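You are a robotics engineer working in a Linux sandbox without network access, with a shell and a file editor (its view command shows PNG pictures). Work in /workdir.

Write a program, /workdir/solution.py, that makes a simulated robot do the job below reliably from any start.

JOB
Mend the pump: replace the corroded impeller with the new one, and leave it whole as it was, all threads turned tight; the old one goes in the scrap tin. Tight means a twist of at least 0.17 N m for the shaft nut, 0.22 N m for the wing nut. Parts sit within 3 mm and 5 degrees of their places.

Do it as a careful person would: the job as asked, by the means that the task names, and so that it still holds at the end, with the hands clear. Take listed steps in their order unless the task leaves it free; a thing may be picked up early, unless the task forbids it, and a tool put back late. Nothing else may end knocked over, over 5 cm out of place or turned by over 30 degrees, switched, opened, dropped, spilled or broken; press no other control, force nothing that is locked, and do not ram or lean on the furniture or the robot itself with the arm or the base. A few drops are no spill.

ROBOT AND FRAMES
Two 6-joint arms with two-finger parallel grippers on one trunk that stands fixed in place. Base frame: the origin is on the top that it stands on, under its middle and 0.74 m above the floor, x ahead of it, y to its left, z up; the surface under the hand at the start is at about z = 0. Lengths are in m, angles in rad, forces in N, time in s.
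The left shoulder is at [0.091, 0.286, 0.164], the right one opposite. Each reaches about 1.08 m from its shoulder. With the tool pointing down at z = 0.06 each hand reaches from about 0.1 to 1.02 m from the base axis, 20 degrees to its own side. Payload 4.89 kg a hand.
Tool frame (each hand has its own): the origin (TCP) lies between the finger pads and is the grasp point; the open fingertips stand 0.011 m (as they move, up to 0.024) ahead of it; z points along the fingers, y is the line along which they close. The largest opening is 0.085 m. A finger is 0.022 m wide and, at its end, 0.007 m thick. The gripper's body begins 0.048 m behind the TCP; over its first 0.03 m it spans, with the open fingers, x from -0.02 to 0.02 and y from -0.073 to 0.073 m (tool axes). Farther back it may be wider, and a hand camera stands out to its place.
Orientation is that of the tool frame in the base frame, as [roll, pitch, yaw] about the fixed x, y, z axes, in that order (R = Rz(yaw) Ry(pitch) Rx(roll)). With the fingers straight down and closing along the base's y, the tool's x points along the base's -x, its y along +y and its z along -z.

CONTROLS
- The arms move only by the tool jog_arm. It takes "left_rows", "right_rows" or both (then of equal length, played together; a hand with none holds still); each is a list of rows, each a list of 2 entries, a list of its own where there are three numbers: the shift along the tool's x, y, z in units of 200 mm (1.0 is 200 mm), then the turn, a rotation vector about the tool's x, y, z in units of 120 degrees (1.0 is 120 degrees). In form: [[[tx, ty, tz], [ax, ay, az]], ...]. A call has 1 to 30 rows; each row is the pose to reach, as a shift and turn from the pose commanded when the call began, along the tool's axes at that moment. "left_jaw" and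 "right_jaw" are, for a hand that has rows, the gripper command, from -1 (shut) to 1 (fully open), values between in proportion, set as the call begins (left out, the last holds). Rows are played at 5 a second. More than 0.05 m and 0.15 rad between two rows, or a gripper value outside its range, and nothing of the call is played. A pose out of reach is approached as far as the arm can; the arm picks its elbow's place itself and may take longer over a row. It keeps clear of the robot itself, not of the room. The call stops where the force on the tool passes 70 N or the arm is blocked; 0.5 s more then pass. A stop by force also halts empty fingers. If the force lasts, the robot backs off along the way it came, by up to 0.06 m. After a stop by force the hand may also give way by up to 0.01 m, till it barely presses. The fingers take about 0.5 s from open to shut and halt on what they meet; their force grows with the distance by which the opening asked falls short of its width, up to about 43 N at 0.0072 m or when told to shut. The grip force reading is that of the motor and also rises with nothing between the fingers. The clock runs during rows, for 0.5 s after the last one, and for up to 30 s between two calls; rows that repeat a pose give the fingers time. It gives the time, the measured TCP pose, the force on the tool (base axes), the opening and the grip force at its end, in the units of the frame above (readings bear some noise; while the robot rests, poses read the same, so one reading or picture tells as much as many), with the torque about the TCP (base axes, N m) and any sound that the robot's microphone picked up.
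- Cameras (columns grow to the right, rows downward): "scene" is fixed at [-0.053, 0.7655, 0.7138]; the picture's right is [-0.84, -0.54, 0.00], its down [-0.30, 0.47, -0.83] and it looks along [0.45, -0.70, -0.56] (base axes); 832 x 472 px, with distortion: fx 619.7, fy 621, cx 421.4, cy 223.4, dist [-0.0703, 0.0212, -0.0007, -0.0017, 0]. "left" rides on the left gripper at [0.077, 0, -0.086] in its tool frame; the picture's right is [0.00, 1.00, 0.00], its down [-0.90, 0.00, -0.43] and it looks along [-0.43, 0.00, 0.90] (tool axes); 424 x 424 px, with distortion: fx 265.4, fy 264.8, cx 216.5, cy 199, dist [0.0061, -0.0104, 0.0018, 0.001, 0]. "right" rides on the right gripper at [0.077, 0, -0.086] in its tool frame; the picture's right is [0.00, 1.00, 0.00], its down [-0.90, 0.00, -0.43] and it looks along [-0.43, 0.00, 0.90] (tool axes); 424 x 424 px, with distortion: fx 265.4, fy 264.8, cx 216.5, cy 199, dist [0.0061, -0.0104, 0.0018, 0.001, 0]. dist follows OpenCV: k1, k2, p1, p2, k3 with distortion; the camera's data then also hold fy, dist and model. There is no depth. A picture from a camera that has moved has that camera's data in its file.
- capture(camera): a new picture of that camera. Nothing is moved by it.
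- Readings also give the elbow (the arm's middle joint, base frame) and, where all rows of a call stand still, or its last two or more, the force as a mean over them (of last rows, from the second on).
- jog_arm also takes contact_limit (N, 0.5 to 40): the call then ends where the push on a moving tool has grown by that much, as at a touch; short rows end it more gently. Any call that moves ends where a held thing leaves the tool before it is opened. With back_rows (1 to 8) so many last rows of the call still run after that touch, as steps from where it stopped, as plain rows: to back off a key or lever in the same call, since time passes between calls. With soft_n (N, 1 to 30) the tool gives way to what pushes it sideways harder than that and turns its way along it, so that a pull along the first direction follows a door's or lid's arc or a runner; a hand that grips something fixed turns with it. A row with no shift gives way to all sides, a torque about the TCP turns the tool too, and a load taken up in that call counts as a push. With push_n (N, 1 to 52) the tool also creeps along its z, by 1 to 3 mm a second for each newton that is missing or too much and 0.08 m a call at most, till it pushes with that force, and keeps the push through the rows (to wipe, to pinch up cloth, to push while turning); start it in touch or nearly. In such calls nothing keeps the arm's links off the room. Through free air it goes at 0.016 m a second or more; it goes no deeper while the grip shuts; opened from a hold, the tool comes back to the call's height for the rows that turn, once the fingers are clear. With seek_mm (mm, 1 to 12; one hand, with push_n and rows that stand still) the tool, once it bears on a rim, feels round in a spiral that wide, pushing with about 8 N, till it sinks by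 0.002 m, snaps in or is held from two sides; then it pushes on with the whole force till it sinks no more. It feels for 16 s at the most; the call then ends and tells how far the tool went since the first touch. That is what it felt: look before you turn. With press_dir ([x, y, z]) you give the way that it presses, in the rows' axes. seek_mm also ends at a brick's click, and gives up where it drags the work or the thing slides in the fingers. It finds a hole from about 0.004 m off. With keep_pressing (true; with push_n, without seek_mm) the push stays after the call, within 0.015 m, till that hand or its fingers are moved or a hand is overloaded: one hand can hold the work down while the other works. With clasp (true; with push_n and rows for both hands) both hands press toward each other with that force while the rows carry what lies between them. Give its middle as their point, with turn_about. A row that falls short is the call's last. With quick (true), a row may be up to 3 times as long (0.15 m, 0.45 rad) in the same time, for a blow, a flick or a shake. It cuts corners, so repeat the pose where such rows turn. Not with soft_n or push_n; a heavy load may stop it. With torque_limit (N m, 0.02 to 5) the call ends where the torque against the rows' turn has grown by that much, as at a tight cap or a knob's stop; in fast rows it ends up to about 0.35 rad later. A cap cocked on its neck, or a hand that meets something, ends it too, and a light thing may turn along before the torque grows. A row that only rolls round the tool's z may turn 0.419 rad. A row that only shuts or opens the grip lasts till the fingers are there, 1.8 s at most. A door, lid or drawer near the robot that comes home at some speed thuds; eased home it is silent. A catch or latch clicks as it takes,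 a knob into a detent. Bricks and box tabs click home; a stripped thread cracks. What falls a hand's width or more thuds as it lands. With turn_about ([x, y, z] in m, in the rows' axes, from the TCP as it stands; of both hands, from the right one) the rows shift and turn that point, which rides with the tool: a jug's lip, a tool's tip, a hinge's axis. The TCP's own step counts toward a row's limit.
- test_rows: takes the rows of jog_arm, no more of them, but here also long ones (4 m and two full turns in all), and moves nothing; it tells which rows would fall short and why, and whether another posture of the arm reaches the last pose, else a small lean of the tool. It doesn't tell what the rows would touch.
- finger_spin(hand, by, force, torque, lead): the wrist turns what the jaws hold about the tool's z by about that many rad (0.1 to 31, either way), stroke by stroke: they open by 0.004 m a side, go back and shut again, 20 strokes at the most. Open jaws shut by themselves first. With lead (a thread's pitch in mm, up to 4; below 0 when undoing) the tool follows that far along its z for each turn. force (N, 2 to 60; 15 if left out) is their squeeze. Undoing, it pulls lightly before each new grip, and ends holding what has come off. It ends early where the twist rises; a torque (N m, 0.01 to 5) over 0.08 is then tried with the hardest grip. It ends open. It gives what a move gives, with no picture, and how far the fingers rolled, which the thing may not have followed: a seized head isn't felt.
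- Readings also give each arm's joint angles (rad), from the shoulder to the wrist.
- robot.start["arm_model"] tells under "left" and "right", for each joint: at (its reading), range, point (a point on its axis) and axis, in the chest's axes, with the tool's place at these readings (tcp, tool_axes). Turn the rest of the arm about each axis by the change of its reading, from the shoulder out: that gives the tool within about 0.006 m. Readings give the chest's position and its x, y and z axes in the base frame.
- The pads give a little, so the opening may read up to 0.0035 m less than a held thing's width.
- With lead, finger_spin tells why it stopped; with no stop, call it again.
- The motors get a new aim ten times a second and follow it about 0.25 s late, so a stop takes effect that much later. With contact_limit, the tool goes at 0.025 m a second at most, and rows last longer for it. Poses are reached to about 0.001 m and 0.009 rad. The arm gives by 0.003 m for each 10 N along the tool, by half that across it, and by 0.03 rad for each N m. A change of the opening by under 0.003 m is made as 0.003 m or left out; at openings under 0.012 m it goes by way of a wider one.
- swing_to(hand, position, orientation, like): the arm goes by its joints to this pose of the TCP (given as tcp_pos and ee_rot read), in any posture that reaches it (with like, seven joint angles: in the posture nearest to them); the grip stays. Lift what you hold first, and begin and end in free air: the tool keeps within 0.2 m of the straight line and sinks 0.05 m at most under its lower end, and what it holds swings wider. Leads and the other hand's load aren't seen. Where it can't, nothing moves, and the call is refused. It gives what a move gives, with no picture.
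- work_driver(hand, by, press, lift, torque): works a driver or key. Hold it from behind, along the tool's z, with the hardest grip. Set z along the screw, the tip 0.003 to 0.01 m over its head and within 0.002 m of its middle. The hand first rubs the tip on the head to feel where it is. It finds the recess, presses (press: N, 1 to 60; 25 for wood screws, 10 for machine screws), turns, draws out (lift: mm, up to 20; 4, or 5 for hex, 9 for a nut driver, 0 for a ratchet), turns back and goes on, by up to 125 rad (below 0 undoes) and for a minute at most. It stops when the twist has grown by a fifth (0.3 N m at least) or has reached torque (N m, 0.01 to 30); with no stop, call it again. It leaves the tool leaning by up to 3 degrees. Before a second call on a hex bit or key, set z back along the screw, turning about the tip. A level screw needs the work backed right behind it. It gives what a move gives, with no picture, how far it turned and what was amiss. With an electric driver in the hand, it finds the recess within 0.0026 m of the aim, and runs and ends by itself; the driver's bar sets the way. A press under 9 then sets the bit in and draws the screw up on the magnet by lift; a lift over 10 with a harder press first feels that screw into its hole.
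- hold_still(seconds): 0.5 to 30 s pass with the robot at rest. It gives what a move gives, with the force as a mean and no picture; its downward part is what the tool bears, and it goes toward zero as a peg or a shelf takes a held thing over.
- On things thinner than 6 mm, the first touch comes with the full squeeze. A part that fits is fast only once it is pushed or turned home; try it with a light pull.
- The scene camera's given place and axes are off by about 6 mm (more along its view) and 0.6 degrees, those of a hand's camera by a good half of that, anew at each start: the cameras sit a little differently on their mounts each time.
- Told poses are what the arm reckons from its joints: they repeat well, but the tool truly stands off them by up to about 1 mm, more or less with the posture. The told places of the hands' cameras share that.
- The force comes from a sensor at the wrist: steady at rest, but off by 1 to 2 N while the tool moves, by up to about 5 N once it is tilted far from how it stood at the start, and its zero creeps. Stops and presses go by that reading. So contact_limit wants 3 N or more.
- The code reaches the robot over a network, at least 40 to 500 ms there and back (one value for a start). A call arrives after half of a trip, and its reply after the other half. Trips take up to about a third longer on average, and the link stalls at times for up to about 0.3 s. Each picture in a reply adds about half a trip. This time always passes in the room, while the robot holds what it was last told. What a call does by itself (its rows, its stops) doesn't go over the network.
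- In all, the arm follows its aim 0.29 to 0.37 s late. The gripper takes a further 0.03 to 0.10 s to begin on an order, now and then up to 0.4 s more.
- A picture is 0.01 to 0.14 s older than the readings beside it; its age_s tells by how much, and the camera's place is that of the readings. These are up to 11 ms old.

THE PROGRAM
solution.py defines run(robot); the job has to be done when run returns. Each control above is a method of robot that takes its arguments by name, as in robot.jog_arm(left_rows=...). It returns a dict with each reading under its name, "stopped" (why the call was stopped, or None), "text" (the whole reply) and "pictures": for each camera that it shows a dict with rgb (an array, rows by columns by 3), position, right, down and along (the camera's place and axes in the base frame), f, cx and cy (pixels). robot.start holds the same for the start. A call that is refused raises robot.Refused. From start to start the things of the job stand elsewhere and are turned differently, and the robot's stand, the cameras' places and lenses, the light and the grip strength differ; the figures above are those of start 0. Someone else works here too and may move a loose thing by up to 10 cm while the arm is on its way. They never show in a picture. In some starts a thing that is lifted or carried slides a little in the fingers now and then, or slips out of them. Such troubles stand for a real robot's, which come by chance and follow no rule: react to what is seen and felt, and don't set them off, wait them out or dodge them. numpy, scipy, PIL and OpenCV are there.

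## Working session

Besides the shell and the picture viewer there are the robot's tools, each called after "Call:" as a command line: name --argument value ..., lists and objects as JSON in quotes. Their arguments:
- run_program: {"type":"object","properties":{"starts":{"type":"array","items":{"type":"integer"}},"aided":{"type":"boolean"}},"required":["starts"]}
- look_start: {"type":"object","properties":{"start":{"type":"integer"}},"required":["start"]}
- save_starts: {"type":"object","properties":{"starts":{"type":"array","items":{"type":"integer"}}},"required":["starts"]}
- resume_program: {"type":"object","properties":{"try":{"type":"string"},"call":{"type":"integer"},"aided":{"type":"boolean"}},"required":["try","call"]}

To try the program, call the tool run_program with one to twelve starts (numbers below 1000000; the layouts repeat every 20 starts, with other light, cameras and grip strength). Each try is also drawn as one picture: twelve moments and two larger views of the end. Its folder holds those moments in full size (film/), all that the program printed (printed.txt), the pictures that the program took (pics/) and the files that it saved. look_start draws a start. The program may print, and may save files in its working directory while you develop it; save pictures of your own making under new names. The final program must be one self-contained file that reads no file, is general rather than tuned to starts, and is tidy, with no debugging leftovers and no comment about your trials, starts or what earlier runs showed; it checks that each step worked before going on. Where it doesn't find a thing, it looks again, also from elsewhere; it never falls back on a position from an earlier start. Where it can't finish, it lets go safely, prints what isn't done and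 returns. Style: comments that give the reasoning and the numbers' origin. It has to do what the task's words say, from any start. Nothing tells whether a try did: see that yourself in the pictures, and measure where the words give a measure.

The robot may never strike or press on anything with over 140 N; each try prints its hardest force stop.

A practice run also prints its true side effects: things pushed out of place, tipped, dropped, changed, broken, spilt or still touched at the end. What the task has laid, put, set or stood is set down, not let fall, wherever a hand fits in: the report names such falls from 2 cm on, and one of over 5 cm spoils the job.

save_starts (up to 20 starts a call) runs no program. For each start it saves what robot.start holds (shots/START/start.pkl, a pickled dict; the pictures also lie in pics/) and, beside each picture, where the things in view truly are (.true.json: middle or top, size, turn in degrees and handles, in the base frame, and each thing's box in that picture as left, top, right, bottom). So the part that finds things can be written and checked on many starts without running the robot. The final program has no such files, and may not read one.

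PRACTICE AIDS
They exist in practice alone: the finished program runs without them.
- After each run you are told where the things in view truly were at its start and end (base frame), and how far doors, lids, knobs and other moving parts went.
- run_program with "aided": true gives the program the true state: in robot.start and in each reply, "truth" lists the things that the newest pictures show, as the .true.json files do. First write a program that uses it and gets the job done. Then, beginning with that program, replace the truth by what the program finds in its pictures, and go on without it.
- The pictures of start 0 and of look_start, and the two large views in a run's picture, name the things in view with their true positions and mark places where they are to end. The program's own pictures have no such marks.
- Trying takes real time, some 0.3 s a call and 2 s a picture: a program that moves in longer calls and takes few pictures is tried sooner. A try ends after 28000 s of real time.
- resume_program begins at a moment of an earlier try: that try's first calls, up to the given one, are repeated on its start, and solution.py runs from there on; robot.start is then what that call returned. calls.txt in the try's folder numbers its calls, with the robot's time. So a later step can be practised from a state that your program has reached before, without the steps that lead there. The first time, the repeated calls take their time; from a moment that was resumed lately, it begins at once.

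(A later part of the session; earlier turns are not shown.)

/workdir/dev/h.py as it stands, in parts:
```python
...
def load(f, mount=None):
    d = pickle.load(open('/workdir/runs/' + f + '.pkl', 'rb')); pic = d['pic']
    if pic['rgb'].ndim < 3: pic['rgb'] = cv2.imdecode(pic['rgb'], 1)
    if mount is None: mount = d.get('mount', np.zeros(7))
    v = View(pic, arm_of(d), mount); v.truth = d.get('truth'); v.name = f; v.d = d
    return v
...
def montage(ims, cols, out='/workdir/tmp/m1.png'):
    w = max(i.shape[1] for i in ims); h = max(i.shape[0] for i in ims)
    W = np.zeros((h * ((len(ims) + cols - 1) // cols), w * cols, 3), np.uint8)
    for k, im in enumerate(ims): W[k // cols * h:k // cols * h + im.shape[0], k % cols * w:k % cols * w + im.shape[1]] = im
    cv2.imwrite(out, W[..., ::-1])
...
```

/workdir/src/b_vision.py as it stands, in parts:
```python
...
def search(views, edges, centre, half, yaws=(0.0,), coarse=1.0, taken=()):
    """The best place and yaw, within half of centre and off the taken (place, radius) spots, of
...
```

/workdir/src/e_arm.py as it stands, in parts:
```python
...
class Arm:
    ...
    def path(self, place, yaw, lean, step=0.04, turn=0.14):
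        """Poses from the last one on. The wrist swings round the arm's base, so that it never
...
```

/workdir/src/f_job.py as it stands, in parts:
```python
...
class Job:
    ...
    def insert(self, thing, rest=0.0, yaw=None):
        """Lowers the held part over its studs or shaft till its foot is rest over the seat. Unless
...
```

```bash
cd /workdir; cat dev/h.py dev/show.py dev/mock.py dev/stats.py; sed -n 300,312p runs/015_start53/log.txt | cut -c1-100; sed -n 515,527p runs/015_start42/log.txt | cut -c1-240
```

```text
import pickle, glob, sys, time
exec(''.join(open('/workdir/src/' + f).read() for f in ['a_head.py', 'c_parts.py', 'b_vision.py', 'd_bench.py']))
np.set_printoptions(precision=4, suppress=True, linewidth=200)
from types import SimpleNamespace
def load(f, mount=None):
    d = pickle.load(open('/workdir/runs/' + f + '.pkl', 'rb')); pic = d['pic']
    if pic['rgb'].ndim < 3: pic['rgb'] = cv2.imdecode(pic['rgb'], 1)
    if mount is None: mount = d.get('mount', np.zeros(7))
    v = View(pic, arm_of(d), mount); v.truth = d.get('truth'); v.name = f; v.d = d
    return v
def arm_of(d):
    if 'arm' in d: return SimpleNamespace(**d['arm'])
    st, pic = d['state'], d['pic']; tcp = np.array(st['left_tcp_pos']); R = Rotation.from_euler('xyz', st['left_ee_rot']).as_matrix()
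    return SimpleNamespace(tcp=tcp, axes=R, opening=st['left_gripper_width'], eye=(pic['position'] - tcp) @ R, eye_axes=R.T @ np.transpose([pic[k] for k in ('right', 'down', 'along')]))
def overlay(v, E, R, t, size=420, pad=12, text=''):
    i, uv, nrm = v.visible(E, R, t)
    if len(uv) == 0: uv = np.array([[0, 0], [423, 423.]])
    lo = np.maximum(uv.min(0) - pad, 0).astype(int); hi = np.minimum(uv.max(0) + pad, 423).astype(int)
    scale = size / max(hi - lo)
    im = cv2.resize(v.rgb[lo[1]:hi[1], lo[0]:hi[0]], None, fx=scale, fy=scale, interpolation=cv2.INTER_CUBIC)
    for p in (uv - lo + 0.5) * scale - 0.5: cv2.circle(im, (int(p[0] * 16), int(p[1] * 16)), 20, (255, 0, 0), -1, cv2.LINE_AA, 4)
    cv2.putText(im, v.name[-30:] + ' ' + text, (2, 10), 0, 0.35, (255, 255, 0))
    return im
def montage(ims, cols, out='/workdir/tmp/m1.png'):
    w = max(i.shape[1] for i in ims); h = max(i.shape[0] for i in ims)
    W = np.zeros((h * ((len(ims) + cols - 1) // cols), w * cols, 3), np.uint8)
    for k, im in enumerate(ims): W[k // cols * h:k // cols * h + im.shape[0], k % cols * w:k % cols * w + im.shape[1]] = im
    cv2.imwrite(out, W[..., ::-1])
def truth_of(V, name):
    for v in V[::-1]:
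        for t in v.truth or []:
            if t['name'] == name: return t
import sys, re
# show.py RUN_DIR PATTERN before after [nth]
L = open('/workdir/runs/%s/log.txt' % sys.argv[1]).read().split('\n')
idx = [i for i, l in enumerate(L) if re.search(sys.argv[2], l)]
i = idx[int(sys.argv[5]) if len(sys.argv) > 5 else 0]
for l in L[max(i - int(sys.argv[3]), 0):i + int(sys.argv[4])]:
    if l.startswith('> persist'): continue
    l = re.sub(r'\s+', ' ', l).replace("'", '').replace('contact_limit', 'cl').replace('quick: True', 'q').replace('TRUE-', '')
    l = re.sub(r'STOP [^:]*: ', 'STOP ', l)
    print(l[:200])
# crude kinematic stand-in for the robot, to catch slips of the pen before a real run
import sys, os, pickle, numpy as np
os.makedirs('/workdir/tmp/mock', exist_ok=True); os.chdir('/workdir/tmp/mock')
exec(open('/workdir/solution.py').read().split('# ======================================================================= development')[0])
np.set_printoptions(linewidth=250)
start = int(sys.argv[1])
def L(n):
    d = pickle.load(open('/workdir/runs/012_start%d/%s.pkl' % (start, n), 'rb')); return d
class Mock:
    class Refused(Exception): pass
    def __init__(s):
        s.start = pickle.load(open('/workdir/shots/%d/start.pkl' % (start % 20), 'rb'))
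        s.st = {k: v for k, v in s.start.items() if k.startswith(('left', 'right'))}
        s.pics = [L('survey%d' % i) for i in range(9)] + [L('calib%d' % i) for i in range(4)]; s.n = 0; s.t = 0; s.calls = 0; s.pulls = 0
        s.yaw = {'left': 0.0, 'right': 0.0}
    def capture(s, camera):
        d = s.pics[min(s.n, 12)]; s.n += 1
        s.shown = d
        return {'pictures': {'left': d['pic']}, **s.st}
    def jog_arm(s, **kw):
        side = 'left' if 'left_rows' in kw else 'right'; rows = kw[side + '_rows']; assert len(rows) <= 30
        p0 = np.array(s.st[side + '_tcp_pos']); R0 = Rotation.from_euler('xyz', s.st[side + '_ee_rot']).as_matrix(); p, R = p0, R0
        stop = None; fn = [f.f_code.co_name for f in frames()]
        for sh, tn in rows:
            q = p0 + R0 @ np.array(sh) * 0.2; Q = R0 @ rot(np.array(tn) * np.radians(120)); k = 3 if kw.get('quick') else 1
            assert np.linalg.norm(q - p) < 0.05 * k and Rotation.from_matrix(R.T @ Q).magnitude() < 0.15 * k, (q - p, Rotation.from_matrix(R.T @ Q).magnitude(), fn)
            s.yaw[side] += wrap(yaw_of(Q) - yaw_of(R)); p, R = q, Q
            th = float(job.arm.plane(p - 0.242 * R[:, 2]))
            if side == 'left': assert abs(s.yaw[side] - th) < 3.05, ('q6', s.yaw[side], th, fn)
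        s.t += 0.2 * len(rows) + 0.8; s.calls += 1; T = 0
        if 'contact_limit' in kw and 'set_down' in fn and kw['contact_limit'] == 3: p = p + 0.008 * UP; stop = 'asked'
        if 'contact_limit' in kw and 'insert' in fn: p = p + 0.005 * UP; stop = 'asked'
        if kw.get('torque_limit') == 0.15: stop = 'asked'
        if 'tighten' in fn: T = 0.7
        if side + '_jaw' in kw:
            w = (kw[side + '_jaw'] + 1) / 2 * 0.085
            if w == 0:
                th = [f.f_locals.get('thing') or f.f_locals.get('nut') for f in frames()]; w = next(t for t in th if t).kind.width
            s.st[side + '_gripper_width'] = w
        s.st[side + '_tcp_pos'] = p; s.st[side + '_ee_rot'] = Rotation.from_matrix(R).as_euler('xyz'); s.st[side + '_wrist_torque'] = [0, 0, T]
        q = [0] * 7; q[6] = s.yaw[side] * (1 if side == 'left' else -1); s.st[side + '_joint angles'] = q
        if '-v' in sys.argv: print(fn[2:5], np.round(p, 3), '%.2f' % s.yaw[side], len(rows))
        return {'stopped': stop, 'text': '', **s.st}
def frames():
    f = sys._getframe(2); out = []
    while f: out.append(f); f = f.f_back
    return out
m = Mock(); job = Job(m)
from types import SimpleNamespace
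def look(self):
    m.capture('left'); d = m.shown; st = d['state']
    return View(d['pic'], SimpleNamespace(tcp=np.array(st['left_tcp_pos']), axes=Rotation.from_euler('xyz', st['left_ee_rot']).as_matrix(), opening=st['left_gripper_width'], eye=self.arm.eye, eye_axes=self.arm.eye_axes), self.mount)
Job.look = look
def pf(self, h):
    m.pulls += 1; return sys._getframe(1).f_code.co_name == 'unscrew' and m.pulls % 5 == 0
Job.pulled_free = pf
_see = Job.see
def see(self, thing, views, half=0.012):
    if self.bench is None: return _see(self, thing, views, half)
    return True
Job.see = see
_fs = Job.free_spot
def fs(self, thing):
    r = _fs(self, thing); SP.append((thing, r)); return r
SP = []
Job.free_spot = fs
_ro = Job.roomiest
def ro(self, poses, opening, spare=None):
    r = _ro(self, poses, opening, spare)
    if spare and spare.name in ('new impeller', 'scrap tin'): print('  room', spare.name, np.round(r[0][0], 3), '%.2f %.1f' % r[0][1:], '%.3f' % r[1])
    return r
Job.roomiest = ro
job.mend(); job.stand_back(); print(job.pump, start, 'time', round(m.t), 'calls', m.calls, 'pics', m.n)
if '-m' in sys.argv:
    top = (job.bench.free < 0).sum(-1)
    im = cv2.applyColorMap((top * 17).astype(np.uint8), cv2.COLORMAP_JET)[::-1, ::-1]
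    im = cv2.resize(im, None, fx=6, fy=6, interpolation=cv2.INTER_NEAREST)
    cv2.imwrite('/workdir/tmp/map%d.png' % start, im)
    i, j = np.round((job.pump - job.bench.CORNER)[:2] / 0.01).astype(int)
    print(top[i - 14:i + 15, j - 14:j + 15][::-1, ::-1] * 2)
import sys, re, glob, numpy as np
run = sys.argv[1]; rows = {}
for f in sorted(glob.glob('/workdir/runs/%s_start*/log.txt' % run)):
    st = f.split('start')[1].split('/')[0]; ctx = ''
    for l in open(f):
        l = l.strip()
        m = re.match(r'> (\w+)', l)
        if m and m[1] in ('hover_at_pump', 'pick_up', 'lay_down', 'confirm', 'scrap', 'find', 'insert', 'unscrew', 'lift_out', 'mend', 'measure_pump'): ctx = m[1]
        m = re.match(r'(SEE|HOLD) (.*?) (True|False) pic (\d+) agree (\S+)', l)
        if m:
            name = re.sub(r' \d', '', m[2]); e = re.search(r'err \[(.*?)\] dyaw (\S+)', l) or re.search(r'change \[(.*?)\] \[.* (\S+) ?\]', l)
            err = np.array(e[1].split(), float)[:2] if e else np.zeros(2)
            rows.setdefault((m[1], name, ctx), []).append((float(m[5]), np.hypot(*err), st, m[4], err, e[2] if e else ''))
for k in sorted(rows):
    r = rows[k]; a = np.array([x[0] for x in r]); e = np.array([x[1] for x in r]); E = np.array([x[4] for x in r])
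    print('%-4s %-17s %-13s n%2d agree %.2f %.2f %.2f err mean %s max %.1f' % (*k, len(r), a.min(), np.median(a), a.max(), E.mean(0).round(1), e.max()), ' '.join('%s/%s:%.2f,%.1f' % (x[2], x[3], x[0], x[1]) for x in r if x[0] < 0.4 or x[1] > 2.5))
#214 t=458.5 l r5 {} [0.4911 0.2595 0.0843] y-0.477 F [0.2 0.2 0.2] Tz -0.01 w 0.0619 g 0.0   
#215 t=458.5 capture m-c [-0.1  0.  -0.1]
SEE diffuser plate True pic 215 agree 0.86 [0.4914 0.2597 0.    ] 0.010 moved [ 0.9 -0.2] err [ 1.4 
> take_off <shaft nut [0.2902 0.1496 0.157 ] 0.001>
> unscrew <shaft nut [0.2902 0.1496 0.157 ] 0.001>
> hover_at_pump <shaft nut [0.2902 0.1496 0.157 ] 0.001> -2.7316
#216 t=460.4 l r5 {} [0.4915 0.2595 0.2336] y-0.486 F [ 0.2  0.  -0.8] Tz -0.02 w 0.0619 g 0.0   TRU
#217 t=462.9 l r9 {'quick': True, 'jaw': -0.11} [0.2908 0.1497 0.2337] y-2.734 F [ 0.2 -0.1 -0.6] Tz
#218 t=462.9 capture m-c [0.6 0.1 0.2]
SEE shaft nut True pic 218 agree 0.82 [0.2902 0.1496 0.157 ] 0.001 moved [0. 0.] err [ 0.2 -0.4  0. 
> grasp <shaft nut [0.2902 0.1496 0.157 ] 0.001> -2.7316
#219 t=464.2 l r2 {} [0.2911 0.1497 0.2337] y-2.732 F [ 0.   0.3 -0.3] Tz 0.01 w 0.0381 g 0.1   TRUE
#220 t=467.2 l r11 {'contact_limit': 6} [0.2902 0.1493 0.1841] y-2.732 F [ 0.1  0.  -0.2] Tz 0.03 w 
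#373 t=703.6 l r3 {} [0.533  0.1253 0.3401] y-0.320 F [-0.1  2.  -0.8] Tz -0.01 w 0.0851 g 0.0   
#374 t=705.6 l r7 {'quick': True, 'jaw': 1.0} [0.533  0.1252 0.3399] y1.283 F [ 0.1  1.4 -0.4] Tz -0.01 w 0.0851 g 0.1   
#375 t=705.6 capture m-c [ 0.   0.2 -0.1]
#376 t=708.8 l r12 {'quick': True, 'jaw': 1.0} [0.533  0.1253 0.3397] y-1.917 F [ 0.1  1.5 -0.2] Tz -0.01 w 0.0851 g 0.2   
#377 t=708.8 capture m-c [ 0.   0.3 -0.3]
DROP shaft nut from [0.53  0.129 0.299] rel [0.189 0.029] pics [364, 367, 369, 372, 375, 377] ([0.533, 0.125, 0.008], 'tilt', 0, 'yaw', -16.0, [0.0, 0.016])
> pick_up <shaft nut [0.533 0.125 0.   ] -0.279>
#378 t=710.0 l r2 {'quick': True, 'jaw': -0.11} [0.5329 0.1255 0.3395] y-1.849 F [ 0.   1.5 -1. ] Tz 0.0 w 0.0384 g 0.0   
#379 t=712.0 l r8 {} [0.533  0.1245 0.1318] y-1.849 F [0.3 1.4 0.3] Tz 0.0 w 0.0384 g 0.2 STOP row 8 (left hand): the force on the tool passed its limit a  
!! Setback: stopped in row 8 (left hand): the force on the tool passed its limit at 70 N (the readings are from after the stop); the commanded pose is now the measured one
!! Setback: stopped in row 8 (left hand): the force on the tool passed its limit at 70 N (the readings are from after the stop); the commanded pose is now the measured one
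> recover <shaft nut [0.533 0.125 0.   ] -0.279>
#380 t=713.2 l r3 {'jaw': -0.1} [0.5328 0.1245 0.1321] y-1.849 F [0.3 1.4 0. ] Tz 0.0 w 0.0384 g 0.2   
```

```bash
cd /workdir; cat > /tmp/a.py <<'E'
import sys; sys.path.insert(0,'/workdir/dev')
from h import *
ims=[load(f).rgb for f in ['015_start53/296','015_start53/303','015_start53/305','015_start42/364','015_start42/372','015_start42/377']]
montage(ims,3)
E
python /tmp/a.py
```

```text
(no output)
```

View /workdir/tmp/m1.png

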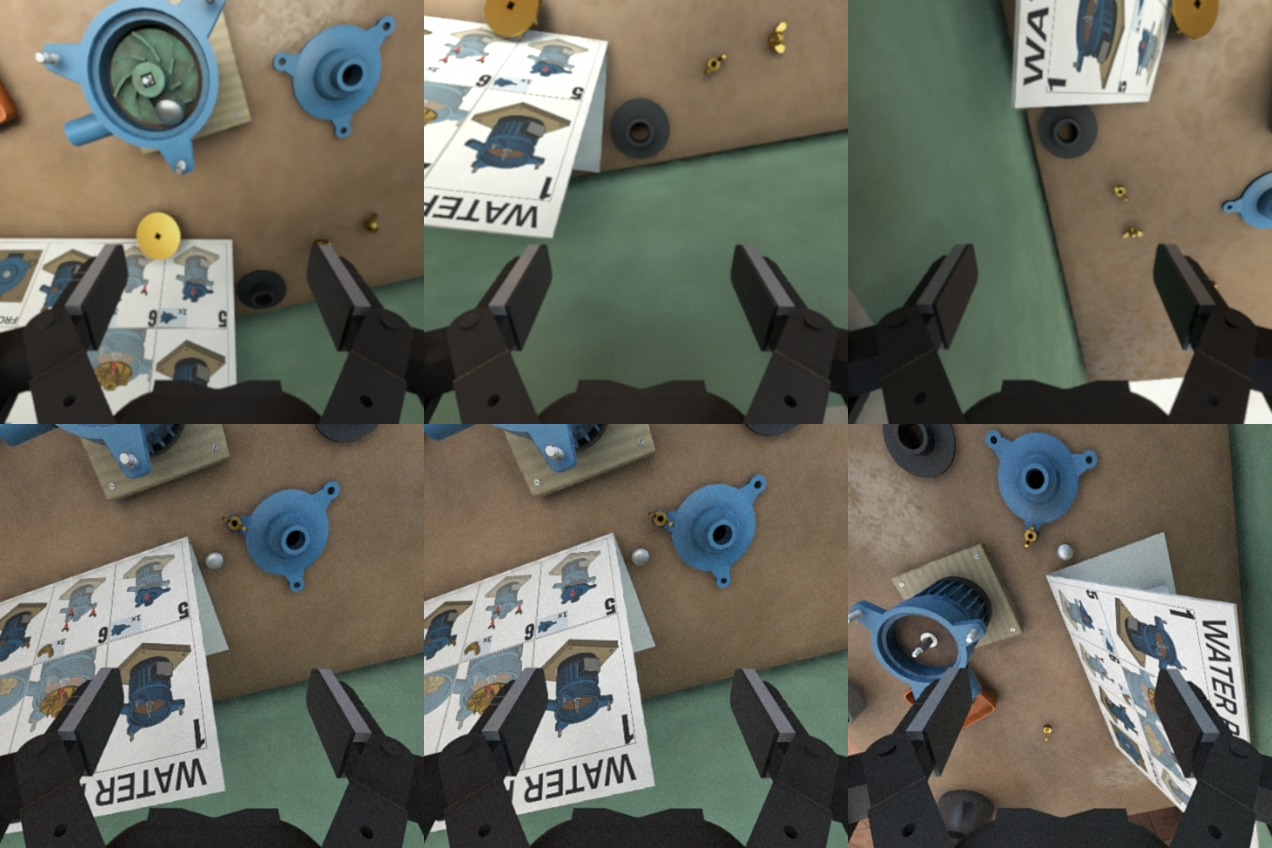

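View /workdir/runs/015_start53/film.png

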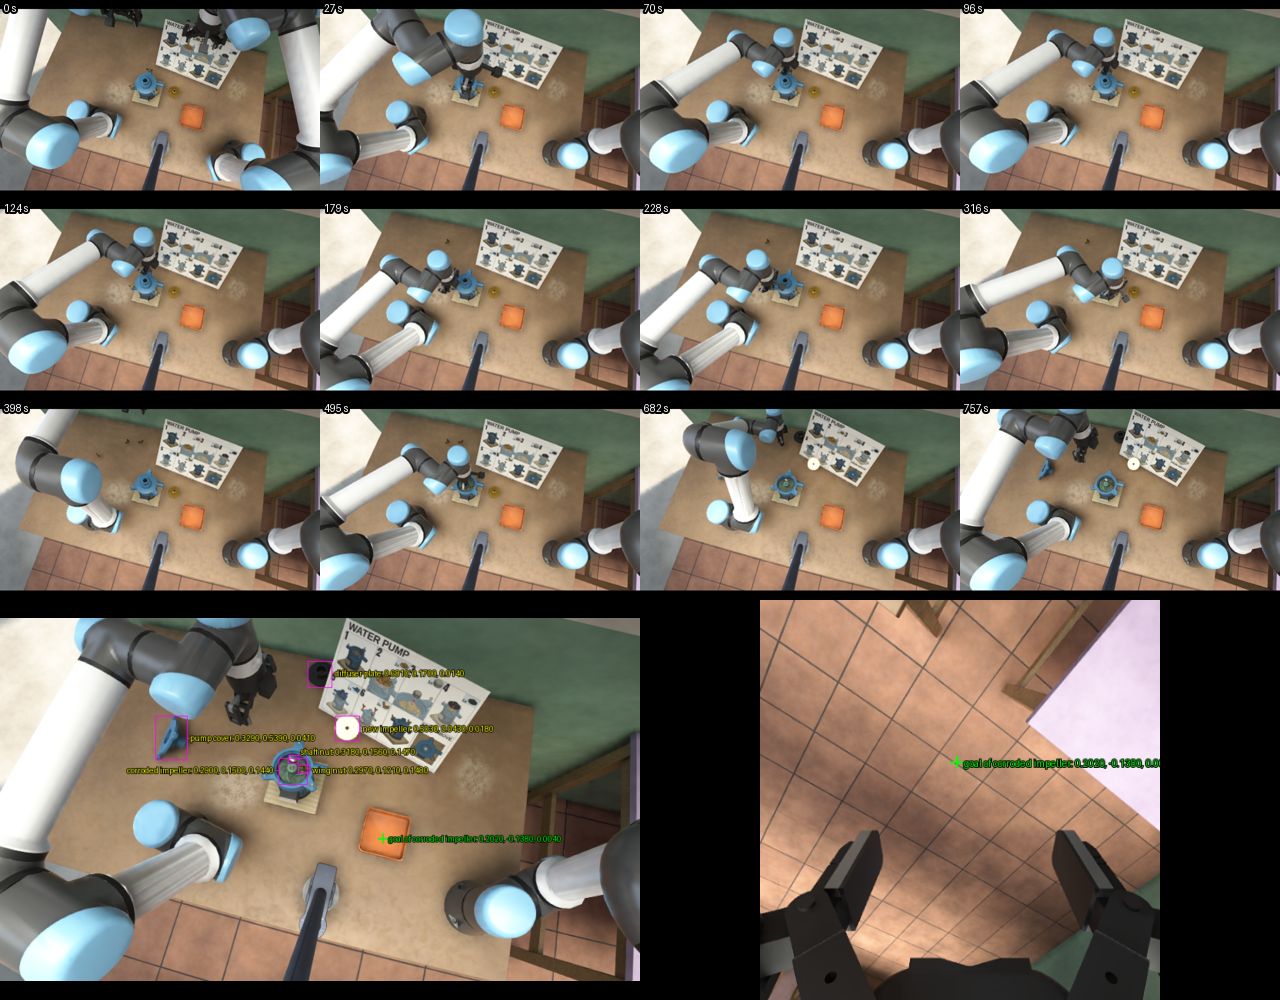

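```bash
cd /workdir; grep -n '^!!' runs/014_start21/log.txt | cut -c1-150 | head; python dev/show.py 014_start21 '^!!' 32 14
```

```text
688:!! Setback: the hand met something on its way
689:!! Setback: the hand met something on its way
690:!! Setback: the hand met something on its way
704:!! Setback: the hand met something on its way
705:!! Setback: the hand met something on its way
706:!! Setback: the hand met something on its way
720:!! Setback: the hand met something on its way
721:!! Setback: the hand met something on its way
722:!! Setback: the hand met something on its way
736:!! Setback: the hand met something on its way
#452 t=1087.0 l r4 {} [0.2401 0.0508 0.2103] y-1.034 F [-0.2 -0.6 -1.4] Tz 0.01 w 0.0256 g 38.7 IN-HAND [ 0.3 0.2 39.3] tilt 0 yaw -31
#453 t=1093.7 l r30 {cl: 4} [0.2399 0.0508 0.1705] y-1.034 F [ 0.1 -1.1 -1.7] Tz 0.0 w 0.0256 g 38.6 STOP the force on the tool changed by as muc IN-HAND [-0.7 -0.1 39.5] tilt 0 yaw -31
> let_go
#454 t=1095.2 l r3 {jaw: -0.01} [0.2399 0.0506 0.1707] y-1.034 F [-0.3 -1.2 0.2] Tz -0.01 w 0.0419 g 0.1 
#455 t=1097.0 l r5 {} [0.2395 0.0502 0.2208] y-1.034 F [ 0.1 -1.3 -0.5] Tz 0.0 w 0.0419 g 0.1 
> confirm <new impeller [0.2398 0.0505 0.1313] -1.559>
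#456 t=1097.0 capture m-c [-0.4 -0.6 0.3]
SEE new impeller True pic 456 agree 0.77 [0.2402 0.0502 0.131 ] -1.551 moved [ 0. -0.1] err [0.2 0.2 0. ] dyaw 1.1 tilt 0
> put_on <shaft nut [ 0.41 -0.0105 0. ] -1.156>
> pick_up <shaft nut [ 0.41 -0.0105 0. ] -1.156>
#457 t=1099.3 l r6 {q, jaw: -0.11} [ 0.4104 -0.0098 0.2206] y-1.149 F [-0.4 -0.9 0. ] Tz -0.01 w 0.038 g 0.0 
#458 t=1101.2 l r5 {} [ 0.4099 -0.01 0.0765] y-1.158 F [-0.2 -1. 0.4] Tz -0.01 w 0.038 g 0.1 
#459 t=1101.2 capture m-c [-0.1 0.5 -0. ]
SEE shaft nut False pic 459 agree 0.08 [ 0.41 -0.0105 0. ] -1.156 moved [0. 0.] err [ 42. -31.5 0. ] dyaw 32.8 tilt 0
> find <shaft nut [ 0.41 -0.0105 0. ] -1.156>
#460 t=1103.3 l r5 {} [ 0.4098 -0.0098 0.2005] y-1.158 F [-0.2 -0.8 -0.3] Tz -0.01 w 0.038 g 0.1 
#461 t=1104.7 l r3 {q, jaw: 1.0} [ 0.4106 -0.01 0.2003] y-0.643 F [ 0.2 -0.9 -0.4] Tz 0.01 w 0.0848 g 0.0 
#462 t=1104.7 capture m-c [0.6 0.5 0.3]
#463 t=1106.6 l r4 {} [ 0.4096 -0.0097 0.2798] y-0.644 F [ 0. -0.9 -0.3] Tz 0.0 w 0.0848 g 0.0 
#464 t=1108.8 l r7 {q, jaw: 1.0} [ 0.4103 -0.0098 0.2797] y0.955 F [-0.1 -0.6 -0.3] Tz -0.01 w 0.0848 g 0.1 
#465 t=1110.5 l r4 {} [ 0.4101 -0.0101 0.1997] y0.953 F [-0.3 -1. 0.4] Tz 0.01 w 0.0848 g 0.1 
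#466 t=1110.5 capture m-c [ 0.1 0.4 -0.3]
SEE shaft nut True pic 466 agree 0.85 [0.368 0.0214 0. ] -1.156 moved [-42. 32.] err [0. 0.4 0. ] dyaw 32.8 tilt 0
#467 t=1112.1 l r2 {} [ 0.4096 -0.0101 0.2397] y0.953 F [-0.2 -1.1 -0.7] Tz -0.01 w 0.0848 g 0.0 
#468 t=1115.7 l r14 {q, jaw: -0.11} [0.3679 0.0216 0.2398] y-2.726 F [ 0.4 -0.9 0.1] Tz 0.01 w 0.038 g 0.1 
#469 t=1117.7 l r6 {} [0.3683 0.0212 0.0763] y-2.725 F [ 0. -1.1 0.4] Tz 0.02 w 0.038 g 0.1 
#470 t=1117.7 capture m-c [ 0.3 -0.2 -0.2]
SEE shaft nut True pic 470 agree 0.67 [0.368 0.0213 0. ] -1.156 moved [-0. -0.2] err [0. 0.3 0. ] dyaw 32.8 tilt 0
> grasp <shaft nut [0.368 0.0213 0. ] -1.156> -2.7271 0.0000
#471 t=1119.2 l r2 {} [0.3682 0.0212 0.0764] y-2.725 F [-0.1 -1.1 0.2] Tz 0.02 w 0.038 g 0.0 
#472 t=1121.7 l r12 {cl: 6} [0.3684 0.0211 0.0447] y-2.725 F [ 0. -0.7 1.3] Tz 0.02 w 0.038 g 0.4 STOP the force on the tool changed by as much 
!! Setback: the hand met something on its way
!! Setback: the hand met something on its way
!! Setback: the hand met something on its way
> recover <shaft nut [0.368 0.0213 0. ] -1.156>
#473 t=1123.1 l r3 {jaw: -0.11} [0.3684 0.0211 0.0447] y-2.725 F [ 0.2 -0.6 0.8] Tz 0.02 w 0.038 g 0.1 
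#474 t=1124.9 l r5 {} [0.3681 0.0213 0.0947] y-2.725 F [ 0.3 -0.9 -0.7] Tz 0.01 w 0.038 g 0.2 
> put_on <shaft nut [0.368 0.0213 0. ] -1.156>
> pick_up <shaft nut [0.368 0.0213 0. ] -1.156>
#475 t=1126.4 l r3 {} [0.3684 0.0209 0.1746] y-2.725 F [-0.3 -1.1 -0.5] Tz -0.02 w 0.038 g 0.1 
#476 t=1127.6 l r2 {q, jaw: -0.11} [0.3678 0.0213 0.1743] y-2.725 F [ 0.2 -1.3 -0.8] Tz 0.0 w 0.038 g 0.0 
#477 t=1129.2 l r4 {} [0.3681 0.021 0.076 ] y-2.732 F [ 0.3 -0.9 0.1] Tz -0.01 w 0.038 g 0.0 
#478 t=1129.2 capture m-c [ 0.1 -0.3 -0.5]
SEE shaft nut True pic 478 agree 0.67 [0.368 0.0212 0. ] -1.156 moved [-0. -0.1] err [-0. 0.2 0. ] dyaw 32.8 tilt 0
> grasp <shaft nut [0.368 0.0212 0. ] -1.156> -2.7271 0.0000
```

```bash
cd /workdir; grep -n '^!!' runs/014_start31/log.txt | cut -c1-150 | head; python dev/show.py 014_start31 'throw_out' 0 60; for r in 012 013 014 015; do grep -h "SEE.* True" runs/${r}_*/log.txt | awk '{print}' | python -c "
import sys,re,numpy as np
for l in sys.stdin:
    m=re.search(r'moved \[(.*?)\]',l)
    if m:
        d=np.array(m[1].split(),float)
        if 25<np.hypot(*d)<130: print('$r', l[:150].strip())
" | head -14; done
```

```text
426:!! Setback: the new impeller does not go in
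427:!! Setback: the new impeller does not go in
589:!! Setback: stopped in row 5 (left hand): the arm was blocked (upper arm on something outside); the commanded pose is now the measured one
590:!! Setback: stopped in row 5 (left hand): the arm was blocked (upper arm on something outside); the commanded pose is now the measured one
591:!! Setback: stopped in row 5 (left hand): the arm was blocked (upper arm on something outside); the commanded pose is now the measured one
594:!! Setback: stopped in row 2 (left hand): the arm was blocked (upper arm on something outside); the commanded pose is now the measured one
597:!! Setback: stopped in row 1 (left hand): the arm was blocked (upper arm on something outside); the commanded pose is now the measured one
600:!! Setback: stopped in row 1 (left hand): the arm was blocked (upper arm on something outside); the commanded pose is now the measured one
603:!! Setback: stopped in row 1 (left hand): the arm was blocked (upper arm on something outside); the commanded pose is now the measured one
606:!! Setback: stopped in row 1 (left hand): the arm was blocked (upper arm on something outside); the commanded pose is now the measured one
> throw_out <corroded impeller [0.2401 0.1999 0.131 ] -0.000>
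> lift_out <corroded impeller [0.2401 0.1999 0.131 ] -0.000>
> hover_at_pump <corroded impeller [0.2401 0.1999 0.131 ] -0.000> -0.3984
#225 t=568.1 l r6 {} [ 0.3213 -0.3302 0.2605] y-1.029 F [ 1.2 -0.6 0.4] Tz -0.03 w 0.0384 g 0.1 
#226 t=572.1 l r16 {q, jaw: -0.01} [0.2399 0.1994 0.2601] y-0.402 F [ 1. -1. 1.1] Tz -0.03 w 0.0423 g 0.1 
#227 t=573.4 l r2 {} [0.2402 0.1998 0.2205] y-0.395 F [ 1.3 -0.6 1.6] Tz -0.03 w 0.0423 g 0.1 
#228 t=573.4 capture m-c [ 0.1 -0.1 0.5]
SEE corroded impeller True pic 228 agree 0.83 [0.2398 0.2002 0.131 ] -0.174 moved [-0.3 0.3] err [-0.2 0.2 0. ] dyaw -10.0 tilt 0
> grasp <corroded impeller [0.2398 0.2002 0.131 ] -0.174> -0.3984
#229 t=574.9 l r2 {} [0.2402 0.1996 0.2205] y-0.397 F [ 1. -0.7 1.3] Tz -0.02 w 0.0423 g 0.0 
#230 t=578.1 l r12 {cl: 6} [0.2402 0.2004 0.1704] y-0.397 F [ 1.6 -0.5 1.8] Tz -0.02 w 0.0423 g 0.1 
#231 t=579.7 l r3 {jaw: -1.0} [0.2402 0.2003 0.1706] y-0.397 F [ 1.6 -1.1 2.1] Tz -0.02 w 0.026 g 37.2 
#232 t=579.7 capture m-c [0.4 0.1 0.6]
SEE corroded impeller True pic 232 agree 0.79 [0.24 0.2003 0.131 ] 0.033 moved [0.3 0.1] err [ 0. -0.7 0. ] dyaw 1.9 tilt 0
#233 t=583.5 l r13 {cl: 15} [0.2396 0.2005 0.2141] y-0.397 F [ 1.1 -0.4 -1.1] Tz -0.02 w 0.026 g 38.5 IN-HAND [-0.3 0.6 39.1] tilt 0 yaw -67
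> scrap <corroded impeller [0.24 0.2003 0.131 ] 0.033>
#234 t=584.7 l r2 {} [0.2396 0.2007 0.234 ] y-0.397 F [ 1.3 -0.5 -0.9] Tz -0.04 w 0.026 g 37.9 IN-HAND [-0.3 0.4 39. ] tilt 0 yaw -67
#235 t=587.1 l r8 {} [ 0.2257 -0.0235 0.2338] y-0.397 F [ 1.3 -0.6 -1. ] Tz -0.03 w 0.026 g 38.7 IN-HAND [-0.2 0.5 39.8] tilt 0 yaw -67
#236 t=588.8 l r4 {} [ 0.2261 -0.023 0.1436] y-0.397 F [ 0.9 -0.3 -0.6] Tz -0.01 w 0.026 g 37.8 IN-HAND [ 0. -0.1 39.6] tilt 0 yaw -67
#237 t=588.8 capture m-c [0.3 0.1 0. ]
SEE scrap tin True pic 237 agree 0.67 [ 0.2252 -0.0236 0. ] 1.559 moved [-0.5 -0.6] err [-0.8 -0.6 0. ] dyaw 0.3 tilt None
#238 t=590.8 l r3 {} [ 0.2252 -0.0236 0.0941] y-0.397 F [ 1.6 -0.4 -0.6] Tz 0.0 w 0.026 g 37.9 IN-HAND [-0.1 -0.5 40.1] tilt 0 yaw -67
> set_down [ 0.2253 -0.0236 0.0436] 0.0040
#239 t=593.5 l r9 {cl: 4} [ 0.2254 -0.0239 0.0562] y-0.397 F [ 1.1 -0.6 -0.6] Tz -0.02 w 0.026 g 37.7 IN-HAND [ 0.2 -0.3 40.2] tilt 0 yaw -67
#240 t=596.3 l r15 {cl: 3} [ 0.2254 -0.0239 0.0438] y-0.397 F [ 1.6 -0.9 -0.5] Tz -0.02 w 0.026 g 38.1 STOP the force on the tool changed by as muc IN-HAND [ 0.3 -0.3 39.8] tilt 0 yaw -67
> let_go
#241 t=597.7 l r3 {jaw: -0.01} [ 0.2255 -0.024 0.044 ] y-0.397 F [ 1.2 -1.2 1.3] Tz -0.02 w 0.042 g 0.1 
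#242 t=599.5 l r5 {} [ 0.2252 -0.0235 0.094 ] y-0.397 F [ 1.2 -0.7 0.6] Tz -0.03 w 0.042 g 0.0 
#243 t=599.5 capture m-c [-0.2 0.4 0.2]
SEE corroded impeller True pic 243 agree 0.91 [ 0.2253 -0.0237 0.004 ] -0.017 moved [0.1 0. ] err [0.3 0.3 0. ] dyaw -1.0 tilt 0
#244 t=601.3 l r3 {} [ 0.2253 -0.0242 0.1432] y-0.397 F [ 0.6 -0.8 0.9] Tz -0.03 w 0.042 g 0.1 
#245 t=601.3 capture m-c [-0.1 -0.3 -0.6]
SEE scrap tin True pic 245 agree 0.92 [ 0.2251 -0.0224 0. ] 1.559 moved [-0.1 1.2] err [-0.9 0.6 0. ] dyaw 0.3 tilt None
> put_on <new impeller [0.0192 0.1121 0. ] -0.411>
> pick_up <new impeller [0.0192 0.1121 0. ] -0.411>
#246 t=602.8 l r2 {} [ 0.2253 -0.0245 0.1638] y-0.397 F [ 1. -0.6 1.1] Tz -0.02 w 0.042 g 0.1 
#247 t=605.5 l r9 {q, jaw: -0.01} [0.0197 0.113 0.1635] y-1.201 F [ 1.3 -1.2 1.1] Tz -0.01 w 0.042 g 0.0 
#248 t=606.9 l r3 {} [0.0199 0.1132 0.0888] y-1.200 F [ 1.6 -0.7 1.3] Tz -0.02 w 0.042 g 0.0 
#249 t=606.9 capture m-c [ 0.7 1.1 -0.2]
SEE new impeller True pic 249 agree 0.78 [0.0193 0.1123 0. ] -0.407 moved [0.1 0.1] err [0.3 0.3 0. ] dyaw -0.3 tilt 0
> grasp <new impeller [0.0193 0.1123 0. ] -0.407> -1.1924 0.0000
#250 t=608.5 l r2 {} [0.02 0.112 0.089] y-1.200 F [ 1.4 -0.9 1.2] Tz -0.02 w 0.042 g 0.0 
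#251 t=611.8 l r12 {cl: 6} [0.0201 0.1124 0.0382] y-1.191 F [ 1.3 -0.4 1.4] Tz -0.02 w 0.042 g 0.2 
#252 t=613.4 l r3 {jaw: -1.0} [0.02 0.1124 0.0383] y-1.191 F [ 1.3 -0.5 1.6] Tz 0.0 w 0.026 g 37.8 
#253 t=613.4 capture m-c [ 0.7 0.1 -0.7]
SEE new impeller True pic 253 agree 0.82 [0.02 0.1124 0. ] -0.411 moved [0.6 0.1] err [-0. -0.6 0. ] dyaw -0.6 tilt 0
#254 t=615.6 l r5 {} [0.0197 0.1127 0.0889] y-1.191 F [ 1.2 -1. -1.2] Tz -0.04 w 0.026 g 37.9 IN-HAND [ 0.1 0.4 38.9] tilt 0 yaw 45
> insert <new impeller [0.02 0.1124 0. ] -0.411>
#255 t=617.6 l r6 {} [0.0191 0.113 0.25 ] y-1.191 F [ 1.4 -0.3 -1. ] Tz -0.03 w 0.026 g 37.8 IN-HAND [-0.1 -0.1 39. ] tilt 0 yaw 45
#256 t=620.1 l r8 {} [0.2393 0.2002 0.2507] y-0.953 F [ 1.2 -1.3 -1.2] Tz -0.03 w 0.026 g 37.6 IN-HAND [-0.5 0.2 38.7] tilt 0 yaw 46
#257 t=621.4 l r2 {} [0.2396 0.2003 0.2303] y-0.953 F [ 1.2 -0.7 -0.9] Tz -0.01 w 0.026 g 37.9 IN-HAND [-0.3 -0.1 38.3] tilt 0 yaw 46
> check_hold
#258 t=621.4 capture m-c [-0.4 0.4 -0. ]
SEE new impeller True pic 258 agree 0.82 [0.2398 0.2003 0.192 ] -0.174 moved [-0.1 0.1] err [-0.2 0.3 0. ] dyaw -1.0 tilt 0
#259 t=623.3 l r4 {} [0.2399 0.1999 0.21 ] y-0.953 F [ 1.4 -1.3 -0.5] Tz 0.0 w 0.026 g 38.0 IN-HAND [ 0.2 -0.1 39. ] tilt 0 yaw 46
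#260 t=627.1 l r30 {cl: 4} [0.24 0.1998 0.1907] y-0.954 F [ 1.5 -1.3 -1.4] Tz -0.01 w 0.026 g 37.9 STOP the force on the tool changed by as muc IN-HAND [ 0.2 0.2 38.7] tilt 0 yaw 46
#261 t=628.9 l r5 {} [0.24 0.1999 0.209 ] y-0.954 F [ 1.5 -1.1 -1.2] Tz -0.03 w 0.026 g 38.0 IN-HAND [ 0. 0.1 38. ] tilt 0 yaw 46
#262 t=630.2 l r2 {} [0.2399 0.1999 0.2094] y-0.953 F [ 1.7 -0.7 -1.7] Tz -0.03 w 0.026 g 37.9 IN-HAND [ 0.1 -0.1 38.4] tilt 0 yaw 46
013 SEE new impeller True pic 30 agree 0.71 [0.2028 0.0944 0.    ] -0.447 moved [-97.2  -5.6] err [-0.2 -0.6  0. ] dyaw 0.4 tilt 0
013 SEE new impeller True pic 253 agree 0.86 [0.1901 0.3421 0.    ] -0.863 moved [-13.6  90.1] err [1.1 0.1 0. ] dyaw -0.4 tilt 0
013 SEE new impeller True pic 30 agree 0.75 [0.3391 0.0148 0.    ] -0.629 moved [ 39.1 -85.2] err [-0.9 -1.2  0. ] dyaw 2.0 tilt 0
013 SEE new impeller True pic 30 agree 0.78 [0.3574 0.0478 0.    ] 0.669 moved [ 57.4 -52.2] err [-0.6 -0.2  0. ] dyaw -0.7 tilt 0
014 SEE shaft nut True pic 466 agree 0.85 [0.368  0.0214 0.    ] -1.156 moved [-42.  32.] err [0.  0.4 0. ] dyaw 32.8 tilt 0
014 SEE new impeller True pic 258 agree 0.82 [ 0.2249 -0.0193  0.    ] -0.387 moved [88.3  3.3] err [-0.1 -0.3  0. ] dyaw -0.2 tilt 0
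014 SEE shaft nut True pic 485 agree 0.89 [ 0.3004 -0.0834  0.    ] 1.570 moved [  4.1 -93.2] err [ 0.4 -0.4  0. ] dyaw -38.0 tilt 0
014 SEE wing nut 3 True pic 449 agree 0.51 [0.3306 0.4493 0.    ] 1.067 moved [-59.9  29.5] err [-0.4 -0.7  0. ] dyaw 0.1 tilt 0
014 SEE diffuser plate True pic 412 agree 0.91 [0.34   0.4242 0.    ] 0.001 moved [-30.5  44.4] err [0.  0.2 0. ] dyaw 0.0 tilt 0
014 SEE new impeller True pic 30 agree 0.80 [ 0.3291 -0.003   0.    ] 0.248 moved [  29.1 -103. ] err [ 0.1 -0.   0. ] dyaw -0.8 tilt 0
014 SEE new impeller True pic 258 agree 0.81 [ 0.3324 -0.076   0.    ] 0.123 moved [  3.4 -73. ] err [ 0.4 -0.   0. ] dyaw 0.0 tilt 0
014 SEE new impeller True pic 251 agree 0.77 [ 0.0869 -0.0648  0.    ] -0.557 moved [-40.1 -52.3] err [-0.1 -0.8  0. ] dyaw 0.1 tilt 0
015 SEE new impeller True pic 30 agree 0.78 [0.2034 0.0957 0.    ] -0.470 moved [-96.6  -4.3] err [0.4 0.7 0. ] dyaw -0.9 tilt 0
015 SEE new impeller True pic 30 agree 0.73 [0.3409 0.0162 0.    ] -0.666 moved [ 40.9 -83.8] err [0.9 0.2 0. ] dyaw -0.2 tilt 0
015 SEE new impeller True pic 30 agree 0.80 [0.3573 0.0483 0.    ] 0.690 moved [ 57.3 -51.7] err [-0.7  0.3  0. ] dyaw 0.6 tilt 0
015 SEE new impeller True pic 30 agree 0.74 [ 0.3296 -0.0035  0.    ] 0.289 moved [  29.6 -103.5] err [ 0.6 -0.5  0. ] dyaw 1.6 tilt 0grep: runs/012_*/log.txt: No such file or directory
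```

```bash
cd /workdir; cat > /tmp/a.py <<'E'
import sys; sys.path.insert(0,'/workdir/dev')
from h import *
V=[load(f) for f in ['014_start21/459','014_start21/466','014_start21/470','014_start31/228','014_start31/232','014_start31/243']]
montage([v.rgb for v in V],3)
for t in V[1].truth: print(t)
E
python /tmp/a.py; python dev/show.py 014_start31 'throw_out' 45 0 | head -50
```

```text
{'name': 'new impeller', 'centre': [0.24, 0.05, 0.144], 'size': [0.076, 0.076, 0.026], 'yaw': -90.0, 'tilt': 0, 'foot_top_z': [0.131, 0.157]}
{'name': 'diffuser plate', 'centre': [0.42, 0.14, 0.014], 'size': [0.094, 0.094, 0.027], 'yaw': -90.0, 'tilt': 0, 'foot_top_z': [0.0, 0.027]}
{'name': 'pump cover', 'centre': [0.315, 0.25, 0.026], 'size': [0.15, 0.141, 0.052], 'yaw': -90.0, 'tilt': 0, 'foot_top_z': [0.0, 0.052]}
{'name': 'shaft nut', 'centre': [0.368, 0.021, 0.008], 'size': [0.025, 0.025, 0.016], 'yaw': 81.0, 'tilt': 0, 'foot_top_z': [0.0, 0.016]}
{'name': 'wing nut', 'centre': [0.38, 0.05, 0.011], 'size': [0.036, 0.018, 0.022], 'yaw': -176.0, 'tilt': 0, 'foot_top_z': [0.0, 0.022]}
{'name': 'wing nut', 'centre': [0.441, 0.241, 0.011], 'size': [0.036, 0.018, 0.022], 'yaw': 21.0, 'tilt': 0, 'foot_top_z': [0.0, 0.022]}
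{'name': 'wing nut', 'centre': [0.51, 0.11, 0.011], 'size': [0.036, 0.018, 0.022], 'yaw': 21.0, 'tilt': 0, 'foot_top_z': [0.0, 0.022]}
{'name': 'scrap tin', 'top': [0.23, -0.295, 0.004], 'size': [0.118, 0.118], 'yaw': -90.0}
{'name': 'leaflet', 'centre': [0.452, -0.285, 0.133], 'size': [0.42, 0.193, 0.265], 'yaw': -79.0, 'tilt': 0, 'foot_top_z': [0.0, 0.265]}
{'name': 'scrap tin', 'centre': [0.23, -0.295, 0.015], 'size': [0.13, 0.13, 0.03], 'yaw': -90.0, 'tilt': 0, 'foot_top_z': [0.0, 0.03]}
#192 t=469.6 l r5 {} [0.3706 0.3792 0.2331] y-0.398 F [ 1.3 -0.4 0.9] Tz -0.02 w 0.0627 g 0.3 NUT z 0.157 yaw -90
#193 t=472.2 l r9 {q, jaw: -0.11} [0.2394 0.2004 0.2331] y-2.652 F [ 1.1 -0.3 0.6] Tz 0.0 w 0.0376 g 0.0 NUT z 0.157 yaw -90
#194 t=472.2 capture m-c [-0.7 0.5 -0.4]
SEE shaft nut True pic 194 agree 0.79 [0.2397 0.1997 0.157 ] -0.000 moved [-0.4 -0.2] err [-0.3 -0.3 0. ] dyaw -0.0 tilt 0
> grasp <shaft nut [0.2401 0.1999 0.157 ] -0.000> -2.6484
#195 t=473.8 l r2 {} [0.2396 0.2005 0.2331] y-2.650 F [1.4 0. 0.8] Tz 0.01 w 0.0376 g 0.0 NUT z 0.157 yaw -90
#196 t=476.8 l r11 {cl: 6} [0.2401 0.2002 0.1836] y-2.650 F [ 1.6 -0.6 0.9] Tz -0.01 w 0.0376 g 0.1 NUT z 0.157 yaw -90
#197 t=478.4 l r3 {jaw: -1.0} [0.2402 0.2 0.1838] y-2.650 F [ 2.9 -2.1 0.8] Tz -0.06 w 0.0248 g 37.8 NUT z 0.157 yaw -90
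#198 t=478.4 capture m-c [0.1 0.1 0.3]
SEE shaft nut True pic 198 agree 0.71 [0.2396 0.1997 0.157 ] -0.000 moved [-0.5 -0.2] err [-0.4 -0.3 0. ] dyaw -0.0 tilt 0
#199 t=482.3 l r14 {q, jaw: -1.0} [0.2399 0.1998 0.1843] y1.852 F [ 1.1 -0.4 1.6] Tz -0.05 w 0.0248 g 37.5 NUT z 0.158 yaw 168
#200 t=486.2 l r14 {q, jaw: -0.11} [0.2398 0.1997 0.1839] y-2.650 F [ 1.2 -0.7 1. ] Tz -0.03 w 0.0381 g 0.1 NUT z 0.158 yaw 168
#201 t=490.0 l r14 {q, jaw: -1.0} [0.2398 0.2002 0.1847] y1.852 F [ 2.6 -1.2 0.7] Tz -0.06 w 0.0245 g 37.7 NUT z 0.158 yaw 64
#202 t=493.9 l r14 {q, jaw: -0.11} [0.2397 0.2 0.1845] y-2.650 F [ 1.4 -0.5 1.4] Tz -0.01 w 0.0384 g 0.0 NUT z 0.158 yaw 64
#203 t=497.7 l r14 {q, jaw: -1.0} [0.24 0.1999 0.1854] y1.849 F [ 2. -0.8 1.2] Tz 0.0 w 0.0248 g 37.6 NUT z 0.159 yaw -38
#204 t=501.5 l r14 {q, jaw: -0.11} [0.2399 0.1997 0.185 ] y-2.650 F [ 1.2 -0.5 1.4] Tz -0.02 w 0.0376 g 0.0 NUT z 0.159 yaw -38
#205 t=505.4 l r14 {q, jaw: -1.0} [0.2399 0.2 0.1859] y1.850 F [ 0.9 -0.2 1.1] Tz -0.05 w 0.0248 g 38.2 NUT z 0.160 yaw -141
#206 t=509.2 l r14 {q, jaw: -0.11} [0.2399 0.1997 0.1859] y-2.646 F [ 1.4 -0.2 0.7] Tz -0.01 w 0.0376 g 0.0 NUT z 0.160 yaw -141
#207 t=513.0 l r14 {q, jaw: -1.0} [0.24 0.2002 0.1869] y1.852 F [ 1.6 -0.9 -6.6] Tz -0.04 w 0.0245 g 38.0 NUT z 0.161 yaw 117
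= pulled_free False
#208 t=517.3 l r14 {q, jaw: -0.11} [0.24 0.1999 0.1874] y-2.650 F [ 1.7 -0.7 1. ] Tz -0.02 w 0.0384 g 0.1 NUT z 0.161 yaw 117
#209 t=521.1 l r14 {q, jaw: -1.0} [0.24 0.2 0.1881] y1.852 F [ 2.1 -1.2 -8.7] Tz -0.03 w 0.0248 g 37.7 NUT z 0.161 yaw 15
= pulled_free False
#210 t=525.8 l r14 {q, jaw: -0.11} [0.24 0.1998 0.1879] y-2.653 F [ 1.1 -0.3 1.1] Tz -0.01 w 0.0381 g 0.1 NUT z 0.161 yaw 15
#211 t=529.7 l r14 {q, jaw: -1.0} [0.2399 0.2 0.1887] y1.850 F [ 1.8 -1. -9.2] Tz -0.03 w 0.024 g 37.6 NUT z 0.162 yaw -88
= pulled_free False
#212 t=534.0 l r14 {q, jaw: -0.11} [0.2398 0.1998 0.1885] y-2.648 F [ 1.6 -0.5 0.5] Tz -0.03 w 0.0384 g 0.0 NUT z 0.162 yaw -88
#213 t=537.8 l r14 {q, jaw: -1.0} [0.2398 0.2002 0.1894] y1.852 F [ 1.8 -1. -9. ] Tz -0.03 w 0.0248 g 38.1 NUT z 0.163 yaw 169
= pulled_free False
#214 t=542.0 l r14 {q, jaw: -0.11} [0.2397 0.1999 0.1891] y-2.650 F [ 1.4 -0.6 1.2] Tz -0.03 w 0.0381 g 0.2 NUT z 0.163 yaw 169
#215 t=545.9 l r14 {q, jaw: -1.0} [0.2401 0.2 0.1931] y1.854 F [ 0.6 -0.5 0.3] Tz -0.06 w 0.0248 g 37.2 NUT z 0.166 yaw 67
= pulled_free True
#216 t=548.0 l r6 {cl: 5} [0.24 0.1999 0.2021] y1.852 F [ 1.1 -0.1 0.4] Tz -0.04 w 0.0248 g 37.5 IN-HAND [-0.1 -0.1 27.1] tilt 0 yaw -39
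#217 t=549.9 l r5 {} [0.2399 0.2 0.2335] y1.852 F [ 1. -0.1 0.4] Tz -0.03 w 0.0248 g 38.2 IN-HAND [ 0. -0.1 26.5] tilt 0 yaw -39
> lay_down
#218 t=555.2 l r22 {} [ 0.3202 -0.3293 0.2333] y-1.030 F [ 1.6 -0.5 0.3] Tz -0.02 w 0.0248 g 37.7 IN-HAND [ 0.5 -0.1 27.3] tilt 0 yaw -39
#219 t=557.0 l r5 {} [ 0.3202 -0.3295 0.077 ] y-1.028 F [ 0.9 -0.2 0.9] Tz -0.03 w 0.0248 g 37.4 IN-HAND [-0.3 -0.5 27. ] tilt 0 yaw -39
> set_down [ 0.32 -0.33 0.0265] 0.0000
#220 t=559.6 l r9 {cl: 4} [ 0.3202 -0.3298 0.039 ] y-1.028 F [ 1.5 -0.8 0.9] Tz -0.01 w 0.0245 g 38.1 IN-HAND [-0. -0.3 27. ] tilt 0 yaw -39
#221 t=562.5 l r15 {cl: 3} [ 0.3205 -0.3301 0.0269] y-1.028 F [ 1.1 -1.3 1.7] Tz -0.01 w 0.0245 g 38.1 STOP the force on the tool changed by as muc IN-HAND [ 0.4 -0.4 26.9] tilt 0 yaw -39
> let_go
#222 t=563.9 l r3 {jaw: -0.11} [ 0.3205 -0.3301 0.0269] y-1.028 F [ 1. -0.9 1.1] Tz -0.02 w 0.0384 g 0.1 
#223 t=565.8 l r5 {} [ 0.3204 -0.3297 0.0766] y-1.028 F [ 1. -0.9 0.8] Tz -0.03 w 0.0384 g 0.2 
#224 t=565.8 capture m-c [-0.1 0.4 -0.3]
SEE shaft nut True pic 224 agree 0.80 [ 0.3206 -0.3304 0. ] -1.030 moved [ 0. -0.2] err [ 0.6 -0.4 0. ] dyaw 39.0 tilt 0
```

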